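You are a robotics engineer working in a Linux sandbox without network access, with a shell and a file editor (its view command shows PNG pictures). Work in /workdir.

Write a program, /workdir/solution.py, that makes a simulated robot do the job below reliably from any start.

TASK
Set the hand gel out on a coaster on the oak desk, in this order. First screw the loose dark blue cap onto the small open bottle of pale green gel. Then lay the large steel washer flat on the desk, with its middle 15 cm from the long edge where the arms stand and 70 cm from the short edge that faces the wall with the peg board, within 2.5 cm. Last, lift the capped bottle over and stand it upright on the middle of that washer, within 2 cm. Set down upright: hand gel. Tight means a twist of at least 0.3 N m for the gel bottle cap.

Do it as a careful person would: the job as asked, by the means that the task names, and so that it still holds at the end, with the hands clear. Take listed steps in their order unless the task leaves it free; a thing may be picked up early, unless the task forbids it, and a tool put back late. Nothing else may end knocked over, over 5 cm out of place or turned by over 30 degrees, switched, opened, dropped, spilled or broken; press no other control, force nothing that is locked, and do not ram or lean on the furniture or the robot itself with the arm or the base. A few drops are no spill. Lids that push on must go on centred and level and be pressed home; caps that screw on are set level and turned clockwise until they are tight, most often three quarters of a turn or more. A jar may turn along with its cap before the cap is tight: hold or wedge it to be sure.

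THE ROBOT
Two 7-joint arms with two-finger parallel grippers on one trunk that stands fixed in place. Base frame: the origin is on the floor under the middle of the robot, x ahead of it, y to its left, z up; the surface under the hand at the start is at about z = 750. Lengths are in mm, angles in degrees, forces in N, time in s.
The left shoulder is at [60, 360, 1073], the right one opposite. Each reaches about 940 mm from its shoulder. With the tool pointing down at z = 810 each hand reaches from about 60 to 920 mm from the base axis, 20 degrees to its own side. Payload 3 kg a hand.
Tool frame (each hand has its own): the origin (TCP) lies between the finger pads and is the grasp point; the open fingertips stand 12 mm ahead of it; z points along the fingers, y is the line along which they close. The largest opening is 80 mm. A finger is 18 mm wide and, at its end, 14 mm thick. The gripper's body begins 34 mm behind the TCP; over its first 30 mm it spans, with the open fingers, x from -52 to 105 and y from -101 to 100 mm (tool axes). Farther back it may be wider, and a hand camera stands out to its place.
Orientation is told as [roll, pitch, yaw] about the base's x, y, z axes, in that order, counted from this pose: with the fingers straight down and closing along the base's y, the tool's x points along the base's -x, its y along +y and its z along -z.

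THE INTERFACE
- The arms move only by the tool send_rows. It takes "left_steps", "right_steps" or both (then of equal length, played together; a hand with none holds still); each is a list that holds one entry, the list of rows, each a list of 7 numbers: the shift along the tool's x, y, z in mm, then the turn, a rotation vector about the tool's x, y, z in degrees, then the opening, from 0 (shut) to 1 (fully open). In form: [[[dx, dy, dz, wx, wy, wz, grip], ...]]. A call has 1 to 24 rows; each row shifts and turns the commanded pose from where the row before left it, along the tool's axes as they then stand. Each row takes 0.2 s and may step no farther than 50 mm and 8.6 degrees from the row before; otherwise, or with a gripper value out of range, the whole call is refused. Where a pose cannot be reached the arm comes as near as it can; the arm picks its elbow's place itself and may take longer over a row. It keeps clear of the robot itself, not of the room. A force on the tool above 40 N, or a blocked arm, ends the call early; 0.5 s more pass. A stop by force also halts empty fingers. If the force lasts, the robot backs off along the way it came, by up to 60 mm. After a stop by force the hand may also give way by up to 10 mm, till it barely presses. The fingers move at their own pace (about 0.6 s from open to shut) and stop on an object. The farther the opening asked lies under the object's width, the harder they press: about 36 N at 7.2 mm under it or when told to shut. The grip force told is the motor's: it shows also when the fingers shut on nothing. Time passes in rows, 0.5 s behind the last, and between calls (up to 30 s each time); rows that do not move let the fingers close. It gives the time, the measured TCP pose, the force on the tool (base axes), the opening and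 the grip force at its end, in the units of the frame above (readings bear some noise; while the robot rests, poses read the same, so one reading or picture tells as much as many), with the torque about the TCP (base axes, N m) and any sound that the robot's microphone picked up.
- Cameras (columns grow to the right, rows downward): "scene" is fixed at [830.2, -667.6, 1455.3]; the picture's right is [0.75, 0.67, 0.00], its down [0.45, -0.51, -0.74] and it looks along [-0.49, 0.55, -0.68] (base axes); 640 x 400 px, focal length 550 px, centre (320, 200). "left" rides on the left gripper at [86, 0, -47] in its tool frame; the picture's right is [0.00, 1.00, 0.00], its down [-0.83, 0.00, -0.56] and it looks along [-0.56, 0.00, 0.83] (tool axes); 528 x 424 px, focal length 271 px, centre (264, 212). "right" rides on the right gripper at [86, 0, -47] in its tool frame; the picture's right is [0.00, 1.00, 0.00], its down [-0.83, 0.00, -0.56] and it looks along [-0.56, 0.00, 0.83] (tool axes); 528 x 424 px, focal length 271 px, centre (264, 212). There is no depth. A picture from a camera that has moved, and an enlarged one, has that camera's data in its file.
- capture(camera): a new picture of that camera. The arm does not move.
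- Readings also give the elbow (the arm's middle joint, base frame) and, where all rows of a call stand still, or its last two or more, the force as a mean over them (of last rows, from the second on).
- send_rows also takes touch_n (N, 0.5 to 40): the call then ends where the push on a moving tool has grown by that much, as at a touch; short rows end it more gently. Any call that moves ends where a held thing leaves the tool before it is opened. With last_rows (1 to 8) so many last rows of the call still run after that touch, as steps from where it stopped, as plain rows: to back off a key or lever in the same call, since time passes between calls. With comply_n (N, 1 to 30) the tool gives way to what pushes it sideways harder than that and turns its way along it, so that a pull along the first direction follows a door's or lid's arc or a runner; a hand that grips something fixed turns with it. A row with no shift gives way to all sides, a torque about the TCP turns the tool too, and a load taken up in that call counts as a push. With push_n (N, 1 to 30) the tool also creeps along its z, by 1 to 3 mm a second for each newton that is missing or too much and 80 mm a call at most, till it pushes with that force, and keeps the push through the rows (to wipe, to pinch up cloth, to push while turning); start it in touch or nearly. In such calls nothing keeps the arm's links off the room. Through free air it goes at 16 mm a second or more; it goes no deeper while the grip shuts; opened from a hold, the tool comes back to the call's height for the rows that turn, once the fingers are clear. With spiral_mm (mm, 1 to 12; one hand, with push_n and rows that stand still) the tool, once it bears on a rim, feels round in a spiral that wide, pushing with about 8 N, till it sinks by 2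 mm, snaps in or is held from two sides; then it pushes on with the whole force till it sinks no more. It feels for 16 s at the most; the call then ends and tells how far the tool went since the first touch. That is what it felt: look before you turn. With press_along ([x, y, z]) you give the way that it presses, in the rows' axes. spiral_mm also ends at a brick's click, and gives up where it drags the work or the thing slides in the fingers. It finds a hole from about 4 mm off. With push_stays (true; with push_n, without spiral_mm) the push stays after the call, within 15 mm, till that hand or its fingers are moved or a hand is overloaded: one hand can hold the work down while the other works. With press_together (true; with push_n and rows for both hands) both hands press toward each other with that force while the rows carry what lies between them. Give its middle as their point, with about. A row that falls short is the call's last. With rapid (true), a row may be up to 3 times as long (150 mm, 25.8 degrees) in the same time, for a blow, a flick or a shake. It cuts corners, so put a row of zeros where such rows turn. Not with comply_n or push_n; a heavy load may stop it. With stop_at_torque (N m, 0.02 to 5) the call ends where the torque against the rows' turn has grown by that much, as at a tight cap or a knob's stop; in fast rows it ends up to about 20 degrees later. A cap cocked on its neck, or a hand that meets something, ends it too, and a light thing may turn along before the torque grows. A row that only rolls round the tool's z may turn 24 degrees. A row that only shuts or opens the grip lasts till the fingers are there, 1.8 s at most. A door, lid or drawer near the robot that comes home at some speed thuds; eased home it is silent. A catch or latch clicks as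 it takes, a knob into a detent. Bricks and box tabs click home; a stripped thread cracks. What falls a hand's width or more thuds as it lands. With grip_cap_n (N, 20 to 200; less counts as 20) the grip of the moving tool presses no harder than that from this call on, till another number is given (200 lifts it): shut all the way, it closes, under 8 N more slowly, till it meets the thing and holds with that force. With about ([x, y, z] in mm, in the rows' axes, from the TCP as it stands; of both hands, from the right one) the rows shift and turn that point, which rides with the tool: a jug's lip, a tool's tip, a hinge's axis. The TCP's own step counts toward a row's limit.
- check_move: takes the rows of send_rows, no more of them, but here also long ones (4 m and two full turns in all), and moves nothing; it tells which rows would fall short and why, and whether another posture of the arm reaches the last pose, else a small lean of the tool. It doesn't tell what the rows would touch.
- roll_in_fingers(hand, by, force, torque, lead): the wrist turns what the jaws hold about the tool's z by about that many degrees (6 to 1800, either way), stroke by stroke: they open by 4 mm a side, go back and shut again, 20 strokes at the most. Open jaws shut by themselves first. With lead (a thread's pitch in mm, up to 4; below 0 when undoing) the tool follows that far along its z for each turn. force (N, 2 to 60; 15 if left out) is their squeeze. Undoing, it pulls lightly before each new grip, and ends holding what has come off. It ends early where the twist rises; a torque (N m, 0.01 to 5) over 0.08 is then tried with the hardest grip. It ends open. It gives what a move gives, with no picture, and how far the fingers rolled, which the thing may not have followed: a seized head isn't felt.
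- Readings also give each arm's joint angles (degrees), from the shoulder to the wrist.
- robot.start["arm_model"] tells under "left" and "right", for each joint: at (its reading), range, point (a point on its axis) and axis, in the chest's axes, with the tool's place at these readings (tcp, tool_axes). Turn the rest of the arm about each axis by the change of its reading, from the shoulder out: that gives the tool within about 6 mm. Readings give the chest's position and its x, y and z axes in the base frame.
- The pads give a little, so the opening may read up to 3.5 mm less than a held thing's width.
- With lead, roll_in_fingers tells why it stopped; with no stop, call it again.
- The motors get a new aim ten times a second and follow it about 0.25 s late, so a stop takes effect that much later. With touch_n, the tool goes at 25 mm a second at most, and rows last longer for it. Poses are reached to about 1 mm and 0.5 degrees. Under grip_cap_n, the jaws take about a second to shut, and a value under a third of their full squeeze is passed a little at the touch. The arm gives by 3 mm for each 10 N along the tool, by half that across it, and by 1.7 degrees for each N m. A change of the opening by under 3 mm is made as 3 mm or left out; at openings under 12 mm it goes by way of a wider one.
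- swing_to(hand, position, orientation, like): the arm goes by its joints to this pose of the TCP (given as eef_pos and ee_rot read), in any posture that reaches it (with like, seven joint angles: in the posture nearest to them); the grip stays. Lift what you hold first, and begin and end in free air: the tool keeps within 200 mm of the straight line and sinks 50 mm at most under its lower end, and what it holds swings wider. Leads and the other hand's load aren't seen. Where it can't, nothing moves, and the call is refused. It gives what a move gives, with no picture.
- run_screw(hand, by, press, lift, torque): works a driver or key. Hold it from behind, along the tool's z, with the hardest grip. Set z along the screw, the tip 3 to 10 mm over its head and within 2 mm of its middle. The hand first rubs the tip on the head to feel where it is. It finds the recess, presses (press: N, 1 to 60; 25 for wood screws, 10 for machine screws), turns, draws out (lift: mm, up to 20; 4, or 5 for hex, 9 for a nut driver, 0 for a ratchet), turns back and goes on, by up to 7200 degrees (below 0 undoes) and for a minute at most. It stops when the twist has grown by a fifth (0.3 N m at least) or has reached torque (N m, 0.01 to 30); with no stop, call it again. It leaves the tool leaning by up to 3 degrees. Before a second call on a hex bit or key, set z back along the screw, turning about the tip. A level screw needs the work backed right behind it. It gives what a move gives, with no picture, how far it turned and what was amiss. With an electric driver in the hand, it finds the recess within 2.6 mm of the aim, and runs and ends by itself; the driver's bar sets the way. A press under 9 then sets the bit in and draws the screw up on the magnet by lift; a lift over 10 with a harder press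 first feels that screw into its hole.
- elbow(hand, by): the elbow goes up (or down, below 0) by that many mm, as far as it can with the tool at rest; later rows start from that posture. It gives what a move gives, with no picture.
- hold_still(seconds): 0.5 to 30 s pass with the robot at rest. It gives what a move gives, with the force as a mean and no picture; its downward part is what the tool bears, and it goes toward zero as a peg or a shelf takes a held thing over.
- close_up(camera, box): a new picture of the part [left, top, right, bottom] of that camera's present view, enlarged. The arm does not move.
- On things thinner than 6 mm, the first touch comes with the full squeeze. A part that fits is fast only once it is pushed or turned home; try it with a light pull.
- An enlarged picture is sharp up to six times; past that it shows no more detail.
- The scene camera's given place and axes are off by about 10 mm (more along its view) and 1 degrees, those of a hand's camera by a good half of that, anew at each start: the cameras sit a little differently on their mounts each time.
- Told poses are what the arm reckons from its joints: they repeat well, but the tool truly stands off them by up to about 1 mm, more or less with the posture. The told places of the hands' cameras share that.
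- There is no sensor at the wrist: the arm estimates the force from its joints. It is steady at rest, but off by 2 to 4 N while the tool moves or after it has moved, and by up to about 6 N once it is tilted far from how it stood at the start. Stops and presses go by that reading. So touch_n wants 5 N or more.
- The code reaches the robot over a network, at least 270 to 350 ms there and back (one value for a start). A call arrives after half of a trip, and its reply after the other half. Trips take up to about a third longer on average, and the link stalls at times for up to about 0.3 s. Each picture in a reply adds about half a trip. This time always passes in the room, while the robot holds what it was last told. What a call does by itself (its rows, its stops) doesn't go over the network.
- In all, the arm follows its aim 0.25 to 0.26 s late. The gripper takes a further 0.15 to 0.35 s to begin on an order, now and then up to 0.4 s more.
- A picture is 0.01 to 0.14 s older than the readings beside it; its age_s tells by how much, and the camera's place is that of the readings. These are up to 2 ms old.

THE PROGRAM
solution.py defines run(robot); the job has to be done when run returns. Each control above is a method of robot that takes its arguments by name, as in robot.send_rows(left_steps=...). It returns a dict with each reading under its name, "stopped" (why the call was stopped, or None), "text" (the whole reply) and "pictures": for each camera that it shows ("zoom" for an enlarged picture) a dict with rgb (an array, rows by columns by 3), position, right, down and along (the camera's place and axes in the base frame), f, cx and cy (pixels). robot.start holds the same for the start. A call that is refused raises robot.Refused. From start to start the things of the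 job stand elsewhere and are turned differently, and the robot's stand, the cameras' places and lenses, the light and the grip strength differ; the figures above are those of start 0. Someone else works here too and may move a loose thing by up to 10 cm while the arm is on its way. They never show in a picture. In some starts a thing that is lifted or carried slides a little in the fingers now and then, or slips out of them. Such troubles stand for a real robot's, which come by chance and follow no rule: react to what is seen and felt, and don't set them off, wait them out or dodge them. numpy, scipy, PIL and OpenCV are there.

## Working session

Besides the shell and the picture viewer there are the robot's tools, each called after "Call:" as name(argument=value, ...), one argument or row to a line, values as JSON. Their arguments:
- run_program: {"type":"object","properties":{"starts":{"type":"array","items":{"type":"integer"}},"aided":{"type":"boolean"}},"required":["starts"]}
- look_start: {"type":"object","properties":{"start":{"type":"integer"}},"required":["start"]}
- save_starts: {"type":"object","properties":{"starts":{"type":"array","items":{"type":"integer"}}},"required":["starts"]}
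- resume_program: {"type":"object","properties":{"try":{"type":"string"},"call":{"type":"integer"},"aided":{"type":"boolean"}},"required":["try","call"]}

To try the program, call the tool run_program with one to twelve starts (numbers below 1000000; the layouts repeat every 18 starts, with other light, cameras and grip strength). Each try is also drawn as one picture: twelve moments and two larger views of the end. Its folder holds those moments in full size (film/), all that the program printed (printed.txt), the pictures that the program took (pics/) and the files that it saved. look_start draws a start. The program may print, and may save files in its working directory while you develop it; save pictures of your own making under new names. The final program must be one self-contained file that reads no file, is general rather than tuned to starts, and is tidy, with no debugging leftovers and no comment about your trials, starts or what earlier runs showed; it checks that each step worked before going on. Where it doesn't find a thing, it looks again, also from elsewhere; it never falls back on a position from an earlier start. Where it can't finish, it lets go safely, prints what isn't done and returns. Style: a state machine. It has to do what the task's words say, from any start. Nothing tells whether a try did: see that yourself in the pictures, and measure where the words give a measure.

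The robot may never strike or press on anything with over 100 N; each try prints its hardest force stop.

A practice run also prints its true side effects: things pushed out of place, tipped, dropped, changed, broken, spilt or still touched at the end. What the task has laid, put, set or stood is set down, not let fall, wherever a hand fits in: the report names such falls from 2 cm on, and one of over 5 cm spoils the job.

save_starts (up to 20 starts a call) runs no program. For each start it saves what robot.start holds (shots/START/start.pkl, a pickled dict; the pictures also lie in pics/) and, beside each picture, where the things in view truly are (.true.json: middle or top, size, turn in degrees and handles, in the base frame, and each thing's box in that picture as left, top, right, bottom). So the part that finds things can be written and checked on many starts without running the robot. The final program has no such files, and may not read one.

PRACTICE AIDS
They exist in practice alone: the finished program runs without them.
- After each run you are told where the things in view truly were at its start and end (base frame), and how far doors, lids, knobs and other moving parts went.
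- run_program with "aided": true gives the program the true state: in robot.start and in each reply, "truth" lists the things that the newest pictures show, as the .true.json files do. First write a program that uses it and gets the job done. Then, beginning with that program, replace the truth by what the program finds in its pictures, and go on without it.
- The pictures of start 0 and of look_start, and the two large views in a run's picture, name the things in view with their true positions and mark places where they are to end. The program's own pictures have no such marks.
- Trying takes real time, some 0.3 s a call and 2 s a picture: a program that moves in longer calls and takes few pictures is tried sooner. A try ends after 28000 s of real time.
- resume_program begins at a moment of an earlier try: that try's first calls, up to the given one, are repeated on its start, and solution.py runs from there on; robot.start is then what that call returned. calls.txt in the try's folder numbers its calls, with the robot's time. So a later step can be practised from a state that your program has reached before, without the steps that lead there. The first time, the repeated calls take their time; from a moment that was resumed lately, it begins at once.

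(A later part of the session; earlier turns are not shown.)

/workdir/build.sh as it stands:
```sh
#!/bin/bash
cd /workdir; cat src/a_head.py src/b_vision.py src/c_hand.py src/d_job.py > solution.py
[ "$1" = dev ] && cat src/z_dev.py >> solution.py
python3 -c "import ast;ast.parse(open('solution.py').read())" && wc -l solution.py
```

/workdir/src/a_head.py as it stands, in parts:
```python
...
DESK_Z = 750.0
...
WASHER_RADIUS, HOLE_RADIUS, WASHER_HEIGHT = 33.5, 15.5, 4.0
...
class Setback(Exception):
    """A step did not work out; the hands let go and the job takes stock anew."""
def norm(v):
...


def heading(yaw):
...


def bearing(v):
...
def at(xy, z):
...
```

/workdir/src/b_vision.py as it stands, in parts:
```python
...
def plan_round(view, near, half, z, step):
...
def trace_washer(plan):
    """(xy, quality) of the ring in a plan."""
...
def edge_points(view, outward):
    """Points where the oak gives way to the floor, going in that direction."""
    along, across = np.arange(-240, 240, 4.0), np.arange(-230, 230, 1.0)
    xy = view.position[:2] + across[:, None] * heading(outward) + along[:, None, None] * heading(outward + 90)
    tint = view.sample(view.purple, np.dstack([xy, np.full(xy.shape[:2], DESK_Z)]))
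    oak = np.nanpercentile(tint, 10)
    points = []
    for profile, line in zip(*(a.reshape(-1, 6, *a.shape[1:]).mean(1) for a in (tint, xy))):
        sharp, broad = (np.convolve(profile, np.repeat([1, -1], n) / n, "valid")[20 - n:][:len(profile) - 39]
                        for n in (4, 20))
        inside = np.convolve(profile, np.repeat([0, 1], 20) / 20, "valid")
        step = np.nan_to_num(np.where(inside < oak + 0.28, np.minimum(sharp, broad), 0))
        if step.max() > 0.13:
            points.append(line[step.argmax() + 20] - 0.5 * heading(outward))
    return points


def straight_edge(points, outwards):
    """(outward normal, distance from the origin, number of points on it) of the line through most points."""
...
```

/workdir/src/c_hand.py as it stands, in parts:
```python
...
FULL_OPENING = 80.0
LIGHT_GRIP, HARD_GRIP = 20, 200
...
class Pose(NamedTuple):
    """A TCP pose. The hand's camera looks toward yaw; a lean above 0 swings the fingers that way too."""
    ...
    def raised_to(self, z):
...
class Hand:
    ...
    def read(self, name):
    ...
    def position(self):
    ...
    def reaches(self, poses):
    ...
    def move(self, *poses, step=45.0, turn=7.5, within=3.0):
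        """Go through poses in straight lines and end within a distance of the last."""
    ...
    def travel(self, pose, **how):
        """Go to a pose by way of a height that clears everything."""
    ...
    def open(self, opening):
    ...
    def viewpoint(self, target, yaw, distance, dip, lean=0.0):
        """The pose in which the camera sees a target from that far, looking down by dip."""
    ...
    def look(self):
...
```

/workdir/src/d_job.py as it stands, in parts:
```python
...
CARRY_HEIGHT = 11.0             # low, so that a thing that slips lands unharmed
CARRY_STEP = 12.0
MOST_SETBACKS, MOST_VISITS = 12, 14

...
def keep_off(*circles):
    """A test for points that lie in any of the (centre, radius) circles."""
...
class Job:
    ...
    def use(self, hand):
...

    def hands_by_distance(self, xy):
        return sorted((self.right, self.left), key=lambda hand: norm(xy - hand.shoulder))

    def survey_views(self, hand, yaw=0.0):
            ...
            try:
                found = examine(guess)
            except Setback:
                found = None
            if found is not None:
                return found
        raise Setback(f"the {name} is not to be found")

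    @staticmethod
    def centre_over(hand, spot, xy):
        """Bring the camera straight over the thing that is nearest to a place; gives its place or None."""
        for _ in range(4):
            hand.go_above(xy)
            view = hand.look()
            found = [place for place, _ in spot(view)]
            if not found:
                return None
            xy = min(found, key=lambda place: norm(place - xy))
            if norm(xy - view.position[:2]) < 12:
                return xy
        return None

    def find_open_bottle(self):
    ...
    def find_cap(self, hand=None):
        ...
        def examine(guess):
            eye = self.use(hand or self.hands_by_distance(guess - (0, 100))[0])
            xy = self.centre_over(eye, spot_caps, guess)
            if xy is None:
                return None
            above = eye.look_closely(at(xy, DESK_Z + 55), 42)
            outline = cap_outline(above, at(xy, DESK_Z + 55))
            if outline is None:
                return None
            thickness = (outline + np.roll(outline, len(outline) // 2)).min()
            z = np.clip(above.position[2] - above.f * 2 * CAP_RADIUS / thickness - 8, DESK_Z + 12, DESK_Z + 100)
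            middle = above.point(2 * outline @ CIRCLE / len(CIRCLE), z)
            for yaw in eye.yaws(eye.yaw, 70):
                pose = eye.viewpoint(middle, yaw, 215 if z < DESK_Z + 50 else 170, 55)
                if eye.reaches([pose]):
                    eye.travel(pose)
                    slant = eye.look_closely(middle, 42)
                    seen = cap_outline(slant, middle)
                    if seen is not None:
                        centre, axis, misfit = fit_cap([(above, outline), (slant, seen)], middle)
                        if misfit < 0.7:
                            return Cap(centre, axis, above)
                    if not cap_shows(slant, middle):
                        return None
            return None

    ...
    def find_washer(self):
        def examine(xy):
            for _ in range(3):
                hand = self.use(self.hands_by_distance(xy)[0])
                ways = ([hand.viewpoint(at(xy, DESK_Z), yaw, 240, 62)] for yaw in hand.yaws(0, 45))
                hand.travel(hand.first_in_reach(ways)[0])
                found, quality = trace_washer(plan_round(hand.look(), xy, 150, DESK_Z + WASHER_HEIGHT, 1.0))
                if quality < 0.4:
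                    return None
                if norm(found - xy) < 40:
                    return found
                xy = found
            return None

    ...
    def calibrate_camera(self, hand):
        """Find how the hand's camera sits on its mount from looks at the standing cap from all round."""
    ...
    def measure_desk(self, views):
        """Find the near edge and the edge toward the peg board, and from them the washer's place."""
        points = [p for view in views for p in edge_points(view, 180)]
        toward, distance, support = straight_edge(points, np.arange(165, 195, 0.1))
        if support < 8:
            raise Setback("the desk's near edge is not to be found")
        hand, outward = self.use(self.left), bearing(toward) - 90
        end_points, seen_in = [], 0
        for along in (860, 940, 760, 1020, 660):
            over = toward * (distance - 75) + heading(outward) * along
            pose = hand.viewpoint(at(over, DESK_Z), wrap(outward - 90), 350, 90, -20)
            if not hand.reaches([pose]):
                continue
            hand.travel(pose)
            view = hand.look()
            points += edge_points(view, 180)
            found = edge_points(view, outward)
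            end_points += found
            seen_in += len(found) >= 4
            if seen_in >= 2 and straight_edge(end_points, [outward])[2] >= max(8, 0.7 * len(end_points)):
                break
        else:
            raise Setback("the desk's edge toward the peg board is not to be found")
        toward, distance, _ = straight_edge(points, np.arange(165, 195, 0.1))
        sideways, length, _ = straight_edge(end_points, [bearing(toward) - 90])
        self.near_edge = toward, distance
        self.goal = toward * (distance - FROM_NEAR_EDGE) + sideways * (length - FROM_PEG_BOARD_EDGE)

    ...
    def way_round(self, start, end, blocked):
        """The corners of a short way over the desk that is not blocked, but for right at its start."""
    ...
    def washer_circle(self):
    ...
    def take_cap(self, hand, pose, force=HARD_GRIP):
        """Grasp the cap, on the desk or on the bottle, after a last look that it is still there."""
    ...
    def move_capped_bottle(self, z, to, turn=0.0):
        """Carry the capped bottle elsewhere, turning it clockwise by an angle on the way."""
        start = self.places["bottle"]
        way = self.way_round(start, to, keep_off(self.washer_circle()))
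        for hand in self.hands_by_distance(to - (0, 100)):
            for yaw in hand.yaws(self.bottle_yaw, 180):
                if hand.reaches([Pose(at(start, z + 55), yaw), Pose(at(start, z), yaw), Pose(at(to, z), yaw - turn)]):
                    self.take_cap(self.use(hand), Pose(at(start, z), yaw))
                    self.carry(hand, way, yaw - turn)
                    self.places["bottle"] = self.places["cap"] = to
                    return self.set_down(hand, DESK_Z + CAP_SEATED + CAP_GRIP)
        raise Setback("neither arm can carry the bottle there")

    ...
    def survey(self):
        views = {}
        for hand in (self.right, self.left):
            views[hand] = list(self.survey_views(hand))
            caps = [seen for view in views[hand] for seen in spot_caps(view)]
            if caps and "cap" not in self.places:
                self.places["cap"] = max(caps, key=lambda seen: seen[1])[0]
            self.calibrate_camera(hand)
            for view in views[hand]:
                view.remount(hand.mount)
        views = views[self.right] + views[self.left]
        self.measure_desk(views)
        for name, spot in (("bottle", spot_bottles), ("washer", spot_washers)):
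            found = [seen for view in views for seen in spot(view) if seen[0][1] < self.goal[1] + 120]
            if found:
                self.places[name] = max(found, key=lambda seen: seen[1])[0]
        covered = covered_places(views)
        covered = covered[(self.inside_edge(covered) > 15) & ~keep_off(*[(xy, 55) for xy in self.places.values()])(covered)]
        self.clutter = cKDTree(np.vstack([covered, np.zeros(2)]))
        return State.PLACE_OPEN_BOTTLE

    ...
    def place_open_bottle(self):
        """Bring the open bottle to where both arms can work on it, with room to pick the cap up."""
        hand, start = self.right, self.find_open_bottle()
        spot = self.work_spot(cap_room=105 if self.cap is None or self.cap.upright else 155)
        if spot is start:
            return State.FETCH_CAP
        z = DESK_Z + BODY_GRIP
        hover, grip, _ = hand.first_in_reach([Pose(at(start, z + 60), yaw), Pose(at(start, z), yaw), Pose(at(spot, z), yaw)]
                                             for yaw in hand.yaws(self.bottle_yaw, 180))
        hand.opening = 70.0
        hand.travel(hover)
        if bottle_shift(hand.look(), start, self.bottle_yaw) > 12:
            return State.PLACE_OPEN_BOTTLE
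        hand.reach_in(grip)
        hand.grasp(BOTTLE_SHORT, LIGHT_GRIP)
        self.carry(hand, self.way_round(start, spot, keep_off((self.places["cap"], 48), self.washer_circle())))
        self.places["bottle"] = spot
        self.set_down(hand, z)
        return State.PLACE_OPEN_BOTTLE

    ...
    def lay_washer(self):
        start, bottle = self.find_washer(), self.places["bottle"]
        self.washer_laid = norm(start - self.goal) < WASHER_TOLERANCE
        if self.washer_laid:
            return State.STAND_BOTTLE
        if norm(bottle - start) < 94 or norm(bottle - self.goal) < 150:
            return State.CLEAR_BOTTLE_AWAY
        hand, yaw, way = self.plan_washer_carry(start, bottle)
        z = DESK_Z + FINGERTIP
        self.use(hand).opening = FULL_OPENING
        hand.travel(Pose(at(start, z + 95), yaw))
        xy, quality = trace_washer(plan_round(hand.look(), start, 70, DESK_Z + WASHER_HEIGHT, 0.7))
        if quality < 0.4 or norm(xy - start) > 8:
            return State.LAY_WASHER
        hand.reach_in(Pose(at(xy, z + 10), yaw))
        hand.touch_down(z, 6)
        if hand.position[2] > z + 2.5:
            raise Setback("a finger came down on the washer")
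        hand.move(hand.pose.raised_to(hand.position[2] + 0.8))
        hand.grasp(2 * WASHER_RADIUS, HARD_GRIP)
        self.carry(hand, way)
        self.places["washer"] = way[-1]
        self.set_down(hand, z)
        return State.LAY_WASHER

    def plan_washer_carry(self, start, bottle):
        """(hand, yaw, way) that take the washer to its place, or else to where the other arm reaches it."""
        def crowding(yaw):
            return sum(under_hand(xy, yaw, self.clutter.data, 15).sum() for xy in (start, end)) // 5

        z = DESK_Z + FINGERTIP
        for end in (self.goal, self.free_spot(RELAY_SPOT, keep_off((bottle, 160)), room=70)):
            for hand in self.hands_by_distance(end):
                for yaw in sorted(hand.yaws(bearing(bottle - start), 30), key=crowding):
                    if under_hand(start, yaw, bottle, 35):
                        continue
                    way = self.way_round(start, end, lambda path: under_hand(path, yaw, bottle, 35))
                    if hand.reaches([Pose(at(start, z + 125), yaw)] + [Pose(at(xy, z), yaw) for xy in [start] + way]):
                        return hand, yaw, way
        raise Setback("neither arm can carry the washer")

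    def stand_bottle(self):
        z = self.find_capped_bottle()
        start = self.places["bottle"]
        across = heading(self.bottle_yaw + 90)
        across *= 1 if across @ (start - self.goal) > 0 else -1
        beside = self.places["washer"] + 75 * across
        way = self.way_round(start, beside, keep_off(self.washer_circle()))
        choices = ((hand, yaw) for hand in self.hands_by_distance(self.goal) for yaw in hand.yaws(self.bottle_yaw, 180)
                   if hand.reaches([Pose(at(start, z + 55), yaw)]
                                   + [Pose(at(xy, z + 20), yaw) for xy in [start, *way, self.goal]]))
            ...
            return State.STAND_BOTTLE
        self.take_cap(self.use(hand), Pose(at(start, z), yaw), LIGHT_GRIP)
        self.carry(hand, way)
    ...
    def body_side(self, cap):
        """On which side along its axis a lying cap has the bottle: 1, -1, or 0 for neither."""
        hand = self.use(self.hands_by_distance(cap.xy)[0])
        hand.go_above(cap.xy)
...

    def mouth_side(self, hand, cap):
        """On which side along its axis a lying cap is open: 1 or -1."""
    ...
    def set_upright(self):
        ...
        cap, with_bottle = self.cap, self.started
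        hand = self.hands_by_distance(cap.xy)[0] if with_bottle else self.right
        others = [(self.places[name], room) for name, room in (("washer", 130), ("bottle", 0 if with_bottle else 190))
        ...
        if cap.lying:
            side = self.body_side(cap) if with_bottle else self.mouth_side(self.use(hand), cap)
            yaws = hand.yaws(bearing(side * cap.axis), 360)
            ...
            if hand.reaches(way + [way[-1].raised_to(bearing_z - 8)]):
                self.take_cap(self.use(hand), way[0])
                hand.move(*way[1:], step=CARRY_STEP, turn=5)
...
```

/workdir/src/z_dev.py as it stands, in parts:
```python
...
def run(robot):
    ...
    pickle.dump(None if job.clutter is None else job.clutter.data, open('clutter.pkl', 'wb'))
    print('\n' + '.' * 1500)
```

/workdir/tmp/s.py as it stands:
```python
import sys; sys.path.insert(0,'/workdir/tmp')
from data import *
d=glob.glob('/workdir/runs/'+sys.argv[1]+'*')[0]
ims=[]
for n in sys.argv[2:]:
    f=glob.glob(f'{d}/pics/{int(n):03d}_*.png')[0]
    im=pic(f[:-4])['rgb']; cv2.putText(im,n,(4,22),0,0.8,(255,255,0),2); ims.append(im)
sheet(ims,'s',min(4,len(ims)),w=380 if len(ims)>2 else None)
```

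```bash
cd /workdir; for d in runs/023_*; do echo == $d; grep -v '^\.\.\.' $d/printed.txt | cut -c1-220; done
```

```text
== runs/023_start12
survey call 79 t94 {'c': [550.5, -99.5], 'b': [406.0, -392.0], 'w': [634.1, 34.2]} y0 | h[408, -395, 794]y-102t0 g[550, -100, 760]y-90t0 l[635, 33, 752]y52t0
place_open_bottle call 101 t135 {'c': [550.5, -99.5], 'b': [620.0, -185.0], 'w': [634.1, 34.2]} y77 | h[621, -185, 794]y-102t0 g[550, -100, 760]y-90t0 l[635, 33, 752]y52t0
place_open_bottle call 105 t137 {'c': [550.5, -99.5], 'b': [621.8, -185.0], 'w': [634.1, 34.2]} y76 | h[621, -185, 794]y-102t0 g[550, -100, 760]y-90t0 l[635, 33, 752]y52t0
fetch_cap call 118 t155 {'c': [550.5, -100.5], 'b': [621.8, -185.0], 'w': [634.1, 34.2]} y76 | h[621, -185, 794]y-102t0 g[550, -100, 760]y-90t0 l[635, 33, 752]y52t0
start_cap call 152 t199 {'c': [621.8, -185.0], 'b': [621.8, -185.0], 'w': [634.1, 34.2]} y76 | h[622, -185, 795]y-102t0 g[622, -185, 840]y103t0 l[635, 33, 752]y52t0
run_cap_down call 185 t255 {'c': [621.8, -185.0], 'b': [621.8, -185.0], 'w': [634.1, 34.2]} y76 | h[622, -185, 794]y-39t0 g[622, -185, 836]y103t0 l[635, 33, 752]y52t0
align_bottle call 208 t286 {'c': [600.0, -165.0], 'b': [600.0, -165.0], 'w': [634.1, 34.2]} y141 | h[601, -164, 794]y-90t0 g[601, -164, 836]y52t0 l[635, 33, 752]y52t0
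align_bottle call 215 t292 {'c': [600.7, -164.5], 'b': [600.7, -164.5], 'w': [634.1, 34.2]} y90 | h[601, -164, 794]y-90t0 g[601, -164, 836]y52t0 l[635, 33, 752]y52t0
The cap is tight: it took a twist of 0.44 N m.
tighten_cap call 264 t379 {'c': [600.7, -164.5], 'b': [600.7, -164.5], 'w': [634.1, 34.2]} y90 | h[601, -163, 794]y-94t0 g[601, -163, 836]y21t0 l[635, 33, 752]y52t0
   stop 282 stopped in row 20 (left hand): the held thing left the tool; the commanded pose is now the measured one
lay_washer call 282 t413 {'c': [600.7, -164.5], 'b': [600.7, -164.5], 'w': [634.9, 33.4]} y90 | h[601, -163, 794]y-94t0 g[601, -163, 836]y21t0 l[551, 225, 752]y49t0
Setback in LAY_WASHER: what the left hand held has slipped.
take_stock call 295 t432 {'c': [601.6, -163.5], 'b': [601.6, -163.5], 'w': [634.9, 33.4]} y90 | h[601, -163, 794]y-94t0 g[601, -163, 836]y21t0 l[551, 225, 752]y49t0
lay_washer call 331 t492 {'c': [601.6, -163.5], 'b': [601.6, -163.5], 'w': [539.6, 250.2]} y90 | h[601, -163, 794]y-94t0 g[601, -163, 836]y21t0 l[539, 250, 752]y49t0
lay_washer call 334 t493 {'c': [601.6, -163.5], 'b': [601.6, -163.5], 'w': [539.2, 250.2]} y90 | h[601, -163, 794]y-94t0 g[601, -163, 836]y21t0 l[539, 250, 752]y49t0
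stand_bottle call 362 t536 {'c': [560.0, 40.0], 'b': [560.0, 40.0], 'w': [539.2, 250.2]} y88 | h[558, 40, 794]y-93t0 g[558, 40, 836]y22t0 l[539, 250, 752]y49t0
stand_bottle call 388 t566 {'c': [560.0, 40.0], 'b': [560.0, 40.0], 'w': [539.2, 250.2]} y87 | h[560, 39, 794]y-94t0 g[560, 39, 836]y21t0 l[539, 250, 752]y49t0
stand_bottle call 412 t595 {'c': [560.0, 40.0], 'b': [560.0, 40.0], 'w': [539.2, 250.2]} y84 | h[559, 40, 794]y-94t0 g[559, 40, 836]y21t0 l[539, 250, 752]y49t0
stand_bottle call 438 t625 {'c': [560.0, 40.0], 'b': [560.0, 40.0], 'w': [539.2, 250.2]} y87 | h[560, 42, 794]y-94t0 g[560, 42, 836]y21t0 l[539, 250, 752]y49t0
stand_bottle call 464 t654 {'c': [560.0, 40.0], 'b': [560.0, 40.0], 'w': [539.2, 250.2]} y87 | h[559, 41, 794]y-93t0 g[559, 41, 836]y22t0 l[539, 250, 752]y49t0
stand_bottle call 491 t684 {'c': [560.0, 40.0], 'b': [560.0, 40.0], 'w': [539.2, 250.2]} y88 | h[561, 41, 794]y-93t0 g[561, 41, 836]y22t0 l[539, 250, 752]y49t0
stand_bottle call 517 t714 {'c': [560.0, 40.0], 'b': [560.0, 40.0], 'w': [539.2, 250.2]} y88 | h[559, 41, 794]y-93t0 g[559, 41, 836]y22t0 l[539, 250, 752]y49t0
stand_bottle call 543 t744 {'c': [560.0, 40.0], 'b': [560.0, 40.0], 'w': [539.2, 250.2]} y87 | h[560, 41, 794]y-93t0 g[560, 41, 836]y22t0 l[539, 250, 752]y49t0
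stand_bottle call 572 t776 {'c': [560.0, 40.0], 'b': [560.0, 40.0], 'w': [539.2, 250.2]} y89 | h[559, 41, 794]y-93t0 g[559, 41, 836]y22t0 l[539, 250, 752]y49t0
stand_bottle call 599 t806 {'c': [560.0, 40.0], 'b': [560.0, 40.0], 'w': [539.2, 250.2]} y88 | h[560, 40, 794]y-93t0 g[560, 40, 836]y22t0 l[539, 250, 752]y49t0
stand_bottle call 623 t834 {'c': [560.0, 40.0], 'b': [560.0, 40.0], 'w': [539.2, 250.2]} y86 | h[559, 40, 794]y-93t0 g[559, 40, 836]y22t0 l[539, 250, 752]y49t0
stand_bottle call 647 t862 {'c': [560.0, 40.0], 'b': [560.0, 40.0], 'w': [539.2, 250.2]} y89 | h[559, 40, 794]y-93t0 g[559, 40, 836]y22t0 l[539, 250, 752]y49t0
stand_bottle call 673 t894 {'c': [560.0, 40.0], 'b': [560.0, 40.0], 'w': [539.2, 250.2]} y85 | h[558, 40, 794]y-94t0 g[558, 40, 836]y21t0 l[539, 250, 752]y49t0
stand_bottle call 697 t924 {'c': [560.0, 40.0], 'b': [560.0, 40.0], 'w': [539.2, 250.2]} y87 | h[558, 41, 794]y-93t0 g[558, 41, 836]y22t0 l[539, 250, 752]y49t0
Not done: standing the bottle on the washer.
mounts [ 0.5 -3.2 -4.6  0.8  0.6  0.1] [ 2.7 -2.9  4.6 -0.4  0.1  0.3] goal [539.6 250.2] true [540. 250.]

== runs/023_start13
survey call 80 t96 {'c': [500.3, -99.8], 'b': [400.0, -402.0], 'w': [789.5, 214.5]} y0 | h[400, -402, 794]y102t0 g[500, -100, 760]y-90t0 l[790, 215, 752]y-177t0
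place_open_bottle call 103 t139 {'c': [500.3, -99.8], 'b': [600.0, -165.0], 'w': [789.5, 214.5]} y103 | h[600, -165, 794]y102t0 g[500, -100, 760]y-90t0 l[790, 215, 752]y-177t0
place_open_bottle call 107 t141 {'c': [500.3, -99.8], 'b': [600.2, -165.0], 'w': [789.5, 214.5]} y104 | h[600, -165, 794]y102t0 g[500, -100, 760]y-90t0 l[790, 215, 752]y-177t0
fetch_cap call 122 t159 {'c': [500.6, -100.1], 'b': [600.2, -165.0], 'w': [789.5, 214.5]} y104 | h[600, -165, 794]y102t0 g[500, -100, 760]y-90t0 l[790, 215, 752]y-177t0
start_cap call 134 t179 {'c': [600.2, -165.0], 'b': [600.2, -165.0], 'w': [789.5, 214.5]} y104 | h[600, -165, 795]y102t0 g[600, -165, 840]y148t0 l[790, 215, 752]y-177t0
run_cap_down call 167 t235 {'c': [600.2, -165.0], 'b': [600.2, -165.0], 'w': [789.5, 214.5]} y104 | h[602, -166, 794]y165t0 g[602, -166, 836]y148t0 l[790, 215, 752]y-177t0
align_bottle call 184 t256 {'c': [602.1, -166.9], 'b': [602.1, -166.9], 'w': [789.5, 214.5]} y164 | h[603, -167, 794]y91t0 g[603, -167, 836]y73t0 l[790, 215, 752]y-177t0
align_bottle call 191 t261 {'c': [602.6, -167.6], 'b': [602.6, -167.6], 'w': [789.5, 214.5]} y89 | h[603, -167, 794]y91t0 g[603, -167, 836]y73t0 l[790, 215, 752]y-177t0
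The cap is tight: it took a twist of 0.55 N m.
tighten_cap call 234 t340 {'c': [602.6, -167.6], 'b': [602.6, -167.6], 'w': [789.5, 214.5]} y89 | h[602, -166, 794]y88t0 g[602, -166, 836]y46t0 l[790, 215, 752]y-177t0
   stop 252 stopped in row 14 (left hand): the held thing left the tool; the commanded pose is now the measured one
lay_washer call 252 t369 {'c': [602.6, -167.6], 'b': [602.6, -167.6], 'w': [789.8, 215.6]} y89 | h[602, -166, 794]y88t0 g[602, -166, 836]y46t0 l[659, 232, 752]y-164t0
Setback in LAY_WASHER: what the left hand held has slipped.
take_stock call 265 t387 {'c': [602.8, -166.2], 'b': [602.8, -166.2], 'w': [789.8, 215.6]} y89 | h[602, -166, 794]y88t0 g[602, -166, 836]y46t0 l[659, 232, 752]y-164t0
   stop 285 stopped in row 13 (left hand): the held thing left the tool; the commanded pose is now the measured one
lay_washer call 285 t418 {'c': [602.8, -166.2], 'b': [602.8, -166.2], 'w': [658.3, 232.2]} y89 | h[602, -166, 794]y88t0 g[602, -166, 836]y46t0 l[549, 244, 752]y-144t0
Setback in LAY_WASHER: what the left hand held has slipped.
take_stock call 298 t437 {'c': [602.7, -166.3], 'b': [602.7, -166.3], 'w': [658.3, 232.2]} y89 | h[602, -166, 794]y88t0 g[602, -166, 836]y46t0 l[549, 244, 752]y-144t0
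   stop 318 stopped in row 4 (left hand): the held thing left the tool; the commanded pose is now the measured one
lay_washer call 318 t468 {'c': [602.7, -166.3], 'b': [602.7, -166.3], 'w': [548.1, 243.9]} y89 | h[602, -166, 794]y88t0 g[602, -166, 836]y46t0 l[524, 247, 752]y-160t0
Setback in LAY_WASHER: what the left hand held has slipped.
take_stock call 331 t486 {'c': [602.9, -166.3], 'b': [602.9, -166.3], 'w': [548.1, 243.9]} y89 | h[602, -166, 794]y88t0 g[602, -166, 836]y46t0 l[524, 247, 752]y-160t0
lay_washer call 352 t523 {'c': [602.9, -166.3], 'b': [602.9, -166.3], 'w': [490.2, 249.1]} y89 | h[602, -166, 794]y88t0 g[602, -166, 836]y46t0 l[491, 249, 752]y-160t0
lay_washer call 355 t525 {'c': [602.9, -166.3], 'b': [602.9, -166.3], 'w': [490.4, 249.7]} y89 | h[602, -166, 794]y88t0 g[602, -166, 836]y46t0 l[491, 249, 752]y-160t0
stand_bottle call 391 t581 {'c': [502.2, 248.9], 'b': [502.2, 248.9], 'w': [491.3, 249.2]} y89 | h[501, 250, 799]y88t0 g[501, 250, 840]y46t0 l[491, 249, 752]y-160t0
The washer lies 1 mm from its place; the bottle stands on it, 11 mm from its middle.
check_result call 400 t594 {'c': [501.4, 250.8], 'b': [501.4, 250.8], 'w': [490.8, 249.5]} y86 | h[501, 250, 799]y88t0 g[501, 250, 840]y46t0 l[491, 249, 752]y-160t0
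The job is done.
mounts [1.  1.9 0.1 0.7 0.1 0.4] [-1.9 -1.6 -3.   0.3 -0.7 -0.3] goal [490.2 249.1] true [490. 250.]

== runs/023_start7
survey call 86 t100 {'c': [550.1, -50.1]} y0 | h[407, 12, 794]y90t0 g[550, -50, 760]y-90t0 l[705, 21, 752]y-124t0
Setback in SURVEY: the desk's edge toward the peg board is not to be found.
take_stock call 87 t103 {'c': [550.1, -50.1]} y0 | h[407, 12, 794]y90t0 g[550, -50, 760]y-90t0 l[705, 21, 752]y-124t0
survey call 171 t199 {'c': [550.2, -50.0]} y0 | h[407, 12, 794]y90t0 g[550, -50, 760]y-90t0 l[705, 21, 752]y-124t0
Setback in SURVEY: the desk's edge toward the peg board is not to be found.
take_stock call 172 t202 {'c': [550.2, -50.0]} y0 | h[407, 12, 794]y90t0 g[550, -50, 760]y-90t0 l[705, 21, 752]y-124t0
survey call 258 t300 {'c': [550.2, -50.2]} y0 | h[407, 12, 794]y90t0 g[550, -50, 760]y-90t0 l[705, 21, 752]y-124t0
Setback in SURVEY: the desk's edge toward the peg board is not to be found.
take_stock call 259 t302 {'c': [550.2, -50.2]} y0 | h[407, 12, 794]y90t0 g[550, -50, 760]y-90t0 l[705, 21, 752]y-124t0
survey call 342 t395 {'c': [550.2, -50.1]} y0 | h[407, 12, 794]y90t0 g[550, -50, 760]y-90t0 l[705, 21, 752]y-124t0
Setback in SURVEY: the desk's edge toward the peg board is not to be found.
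take_stock call 343 t397 {'c': [550.2, -50.1]} y0 | h[407, 12, 794]y90t0 g[550, -50, 760]y-90t0 l[705, 21, 752]y-124t0
survey call 425 t488 {'c': [550.2, -50.3]} y0 | h[407, 12, 794]y90t0 g[550, -50, 760]y-90t0 l[705, 21, 752]y-124t0
Setback in SURVEY: the desk's edge toward the peg board is not to be found.
take_stock call 426 t491 {'c': [550.2, -50.3]} y0 | h[407, 12, 794]y90t0 g[550, -50, 760]y-90t0 l[705, 21, 752]y-124t0
survey call 510 t584 {'c': [550.2, -50.2]} y0 | h[407, 12, 794]y90t0 g[550, -50, 760]y-90t0 l[705, 21, 752]y-124t0
Setback in SURVEY: the desk's edge toward the peg board is not to be found.
take_stock call 511 t587 {'c': [550.2, -50.2]} y0 | h[407, 12, 794]y90t0 g[550, -50, 760]y-90t0 l[705, 21, 752]y-124t0
survey call 594 t681 {'c': [550.3, -50.3]} y0 | h[407, 12, 794]y90t0 g[550, -50, 760]y-90t0 l[705, 21, 752]y-124t0
Setback in SURVEY: the desk's edge toward the peg board is not to be found.
take_stock call 595 t683 {'c': [550.3, -50.3]} y0 | h[407, 12, 794]y90t0 g[550, -50, 760]y-90t0 l[705, 21, 752]y-124t0
survey call 678 t774 {'c': [550.1, -50.3]} y0 | h[407, 12, 794]y90t0 g[550, -50, 760]y-90t0 l[705, 21, 752]y-124t0
Setback in SURVEY: the desk's edge toward the peg board is not to be found.
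take_stock call 679 t776 {'c': [550.1, -50.3]} y0 | h[407, 12, 794]y90t0 g[550, -50, 760]y-90t0 l[705, 21, 752]y-124t0
survey call 761 t871 {'c': [550.2, -50.3]} y0 | h[407, 12, 794]y90t0 g[550, -50, 760]y-90t0 l[705, 21, 752]y-124t0
Setback in SURVEY: the desk's edge toward the peg board is not to be found.
take_stock call 762 t873 {'c': [550.2, -50.3]} y0 | h[407, 12, 794]y90t0 g[550, -50, 760]y-90t0 l[705, 21, 752]y-124t0
survey call 844 t967 {'c': [550.2, -50.2]} y0 | h[407, 12, 794]y90t0 g[550, -50, 760]y-90t0 l[705, 21, 752]y-124t0
Setback in SURVEY: the desk's edge toward the peg board is not to be found.
take_stock call 845 t970 {'c': [550.2, -50.2]} y0 | h[407, 12, 794]y90t0 g[550, -50, 760]y-90t0 l[705, 21, 752]y-124t0
survey call 928 t1064 {'c': [550.2, -50.2]} y0 | h[407, 12, 794]y90t0 g[550, -50, 760]y-90t0 l[705, 21, 752]y-124t0
Setback in SURVEY: the desk's edge toward the peg board is not to be found.
take_stock call 929 t1066 {'c': [550.2, -50.2]} y0 | h[407, 12, 794]y90t0 g[550, -50, 760]y-90t0 l[705, 21, 752]y-124t0
survey call 1011 t1161 {'c': [550.2, -50.1]} y0 | h[407, 12, 794]y90t0 g[550, -50, 760]y-90t0 l[705, 21, 752]y-124t0
Setback in SURVEY: the desk's edge toward the peg board is not to be found.
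Not done: screwing the cap tight; laying the washer in its place; standing the bottle on the washer.
mounts [-1.1  1.3 -1.6 -0.1  0.1 -0.8] [  0.9  -1.9 -11.1   0.1   0.7   0.3] goal None true [540. 300.]
```

```bash
cd /workdir && ls runs/023_start7/pics/*.png | xargs -n1 basename | head -40 | tr '\n' ' '; sed -n 72,88p runs/023_start7/calls.txt; sed -n 335,350p runs/023_start12/calls.txt
```

```text
000_left.png 000_right.png 000_scene.png 004_right.png 008_right.png 012_right.png 015_right.png 019_zoom.png 022_zoom.png 026_zoom.png 029_zoom.png 033_zoom.png 036_zoom.png 040_zoom.png 043_zoom.png 051_left.png 054_left.png 058_left.png 061_zoom.png 065_zoom.png 068_zoom.png 072_zoom.png 075_zoom.png 079_zoom.png 082_zoom.png 086_zoom.png 092_left.png 097_left.png 1002_zoom.png 1005_zoom.png 1009_zoom.png 1012_zoom.png 1015_zoom.png 1018_zoom.png 101_left.png 1021_zoom.png 1024_zoom.png 1030_left.png 1033_left.png 1036_left.png 72 83.5 s send_rows
73 83.8 s close_up
74 84.6 s check_move
75 90.8 s send_rows
76 93.1 s send_rows
77 94.9 s send_rows
78 95.2 s capture
79 95.7 s check_move
80 96.0 s check_move
81 97.4 s send_rows
82 97.7 s capture
83 98.2 s check_move
84 98.5 s check_move
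85 100.0 s send_rows
86 100.3 s capture
87 102.8 s send_rows
88 103.1 s check_move
335 494.8 s send_rows
336 497.4 s send_rows
337 497.7 s check_move
338 501.5 s send_rows
339 501.8 s capture
340 502.5 s close_up
341 503.0 s check_move
342 505.1 s send_rows
343 505.5 s close_up
344 506.5 s check_move
345 506.8 s check_move
346 507.1 s check_move
347 507.5 s check_move
348 511.5 s send_rows
349 511.8 s close_up
350 515.3 s send_rowsxargs: basename: terminated by signal 13
```

```bash
cd /workdir && python3 tmp/s.py 023_start7 92 97 101; cat runs/023_start7/pics/{092,097,101}_left.json
```

```text
{"position": [463.8, 862.1, 1100.0], "right": [0.0018, 1.0, -0.0026], "down": [0.9691, -0.0012, 0.2466], "along": [0.2466, -0.003, -0.9691], "f": 271.2, "cx": 264.0, "cy": 212.0, "age_s": 0.097}{"position": [463.5, 760.1, 1099.1], "right": [0.0017, 1.0, 0.002], "down": [0.9692, -0.0021, 0.2464], "along": [0.2464, 0.0016, -0.9692], "f": 271.2, "cx": 264.0, "cy": 212.0, "age_s": 0.1}{"position": [464.1, 661.3, 1100.4], "right": [0.002, 1.0, -0.0067], "down": [0.9688, -0.0002, 0.248], "along": [0.248, -0.007, -0.9687], "f": 271.2, "cx": 264.0, "cy": 212.0, "age_s": 0.087}
```

View /workdir/tmp/s.png

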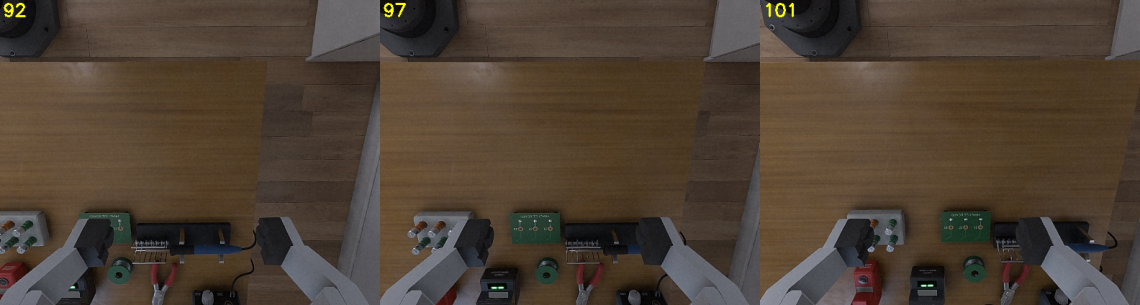

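```bash
cd /workdir && python3 - <<'E'
p='src/b_vision.py'; s=open(p).read()
s=s.replace("np.arange(-230, 230, 1.0)","np.arange(-230, 300, 1.0)")
open(p,'w').write(s)
p='src/d_job.py'; s=open(p).read()
def rep(a,b,n=1):
    global s
    assert s.count(a)==n,(a,s.count(a)); s=s.replace(a,b)
rep('''    def hands_by_distance(self, xy):
        return sorted((self.right, self.left), key=lambda hand: norm(xy - hand.shoulder))
''','''    def hands_for(self, xy):
        """The hands, the one nearer to a place first; while one is being tried, the other rests."""
        return map(self.use, sorted((self.right, self.left), key=lambda hand: norm(xy - hand.shoulder)))
''')
rep("eye = self.use(hand or self.hands_by_distance(guess - (0, 100))[0])","eye = self.use(hand) if hand else next(self.hands_for(guess - (0, 100)))")
rep("hand = self.use(self.hands_by_distance(xy)[0])","hand = next(self.hands_for(xy))")
rep("for hand in self.hands_by_distance(to - (0, 100)):","for hand in self.hands_for(to - (0, 100)):")
rep("self.take_cap(self.use(hand), Pose(at(start, z), yaw))","self.take_cap(hand, Pose(at(start, z), yaw))")
rep("for hand in self.hands_by_distance(end):","for hand in self.hands_for(end):")
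rep("self.use(hand).opening = FULL_OPENING","hand.opening = FULL_OPENING")
rep("for hand in self.hands_by_distance(self.goal) for","for hand in self.hands_for(self.goal) for")
rep("self.take_cap(self.use(hand), Pose(at(start, z), yaw), LIGHT_GRIP)","self.take_cap(hand, Pose(at(start, z), yaw), LIGHT_GRIP)")
rep("hand = self.use(self.hands_by_distance(cap.xy)[0])","hand = next(self.hands_for(cap.xy))")
rep("hand = self.hands_by_distance(cap.xy)[0] if with_bottle else self.right","hand = next(self.hands_for(cap.xy)) if with_bottle else self.use(self.right)")
rep("self.mouth_side(self.use(hand), cap)","self.mouth_side(hand, cap)")
rep("self.take_cap(self.use(hand), way[0])","self.take_cap(hand, way[0])",2)
a=s.index("        end_points, seen_in = [], 0"); b=s.index("        toward, distance, _ = straight_edge(points, np.arange(165, 195, 0.1))\n        sideways")
s=s[:a]+'''        end_points, seen_in = [], 0
        for along in (860, 790, 940, 700, 1020):
            over = at(toward * (distance - 75) + heading(outward) * along, DESK_Z)
            poses = (hand.viewpoint(over, yaw, 350, 90, -20) for yaw in (0, 35))
            pose = next((pose for pose in poses if hand.reaches([pose])), None)
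            if pose and seen_in < 2:
                hand.travel(pose)
                view = hand.look()
                points += edge_points(view, 180)
                found = edge_points(view, outward)
                end_points += found
                seen_in += straight_edge(found, [outward])[2] >= 5
'''+s[b:]
rep("if pose and seen_in < 2:","if pose:")
rep('''                seen_in += straight_edge(found, [outward])[2] >= 5
''','''                seen_in += straight_edge(found, [outward])[2] >= 5
            if seen_in == 2:
                break
''')
rep('''        sideways, length, _ = straight_edge(end_points, [bearing(toward) - 90])
''','''        sideways, length, support = straight_edge(end_points, [bearing(toward) - 90])
        if support < max(7, len(end_points) / 2):
            raise Setback("the desk's edge toward the peg board is not to be found")
''')
rep("            self.calibrate_camera(hand)\n","            if not hand.mount.any():\n                self.calibrate_camera(hand)\n")
# remember where a load is while it is carried
rep('''    @staticmethod
    def carry(hand, way, yaw=None):
        """Lift the load just off the desk and take it along a way."""
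        z, yaw = hand.position[2] + CARRY_HEIGHT, hand.yaw if yaw is None else yaw
        hand.move(hand.pose.raised_to(z), step=4)
        hand.move(*[Pose(at(xy, z), yaw, hand.lean) for xy in way], step=CARRY_STEP, turn=5, within=1.5)
''','''    def carry(self, hand, names, way, yaw=None):
        """Lift the load just off the desk and take it along a way, noting how far it got."""
        z, yaw = hand.position[2] + CARRY_HEIGHT, hand.yaw if yaw is None else yaw
        try:
            hand.move(hand.pose.raised_to(z), step=4)
            hand.move(*[Pose(at(xy, z), yaw, hand.lean) for xy in way], step=CARRY_STEP, turn=5, within=1.5)
        finally:
            self.places.update((name, hand.position[:2]) for name in names)
''')
rep('''                    self.carry(hand, way, yaw - turn)
                    self.places["bottle"] = self.places["cap"] = to
''','''                    self.carry(hand, CAPPED_BOTTLE, way, yaw - turn)
''')
rep('''        self.carry(hand, self.way_round(start, spot, keep_off((self.places["cap"], 48), self.washer_circle())))
        self.places["bottle"] = spot
''','''        self.carry(hand, ["bottle"], self.way_round(start, spot, keep_off((self.places["cap"], 48), self.washer_circle())))
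''')
rep('''        self.carry(hand, way)
        self.places["washer"] = way[-1]
''','''        self.carry(hand, ["washer"], way)
''')
rep('''        self.carry(hand, way)
        washer, quality = trace_washer(plan_round(hand.look(), self.goal, 70, DESK_Z + WASHER_HEIGHT, 0.7))
        self.places["bottle"] = self.places["cap"] = beside
''','''        self.carry(hand, CAPPED_BOTTLE, way)
        washer, quality = trace_washer(plan_round(hand.look(), self.goal, 70, DESK_Z + WASHER_HEIGHT, 0.7))
''')
rep("MOST_SETBACKS, MOST_VISITS = 12, 14","CAPPED_BOTTLE = (\"bottle\", \"cap\")\nMOST_SETBACKS, MOST_VISITS = 20, 24")
open(p,'w').write(s)
p='src/z_dev.py'; s=open(p).read()
s=s.replace("    print('\\n' + '.' * 1500)\n","    print(' ' * 1500)\n")
open(p,'w').write(s)
E
./build.sh dev; cat > tmp/log.sh <<'E'
#!/bin/bash
cd /workdir; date; for d in runs/$1_*; do echo == $d; grep -v '^ *$' $d/printed.txt | sed -E "s/'//g; s/\.[0-9]([],])/\1/g; s/, /,/g" | cut -c1-${2:-170}; done
E
cat > tmp/brief.sh <<'E'
#!/bin/bash
cd /workdir; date; for d in runs/$1_*; do echo == $d; grep -v '^ *$' $d/printed.txt | grep -v ' call [0-9]* t' | cut -c1-170;  grep ' call [0-9]* t' $d/printed.txt | awk '{printf "%s:%s ", $1,$3}'; echo; done
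E
chmod +x tmp/*.sh
```

```text
1379 solution.py
```

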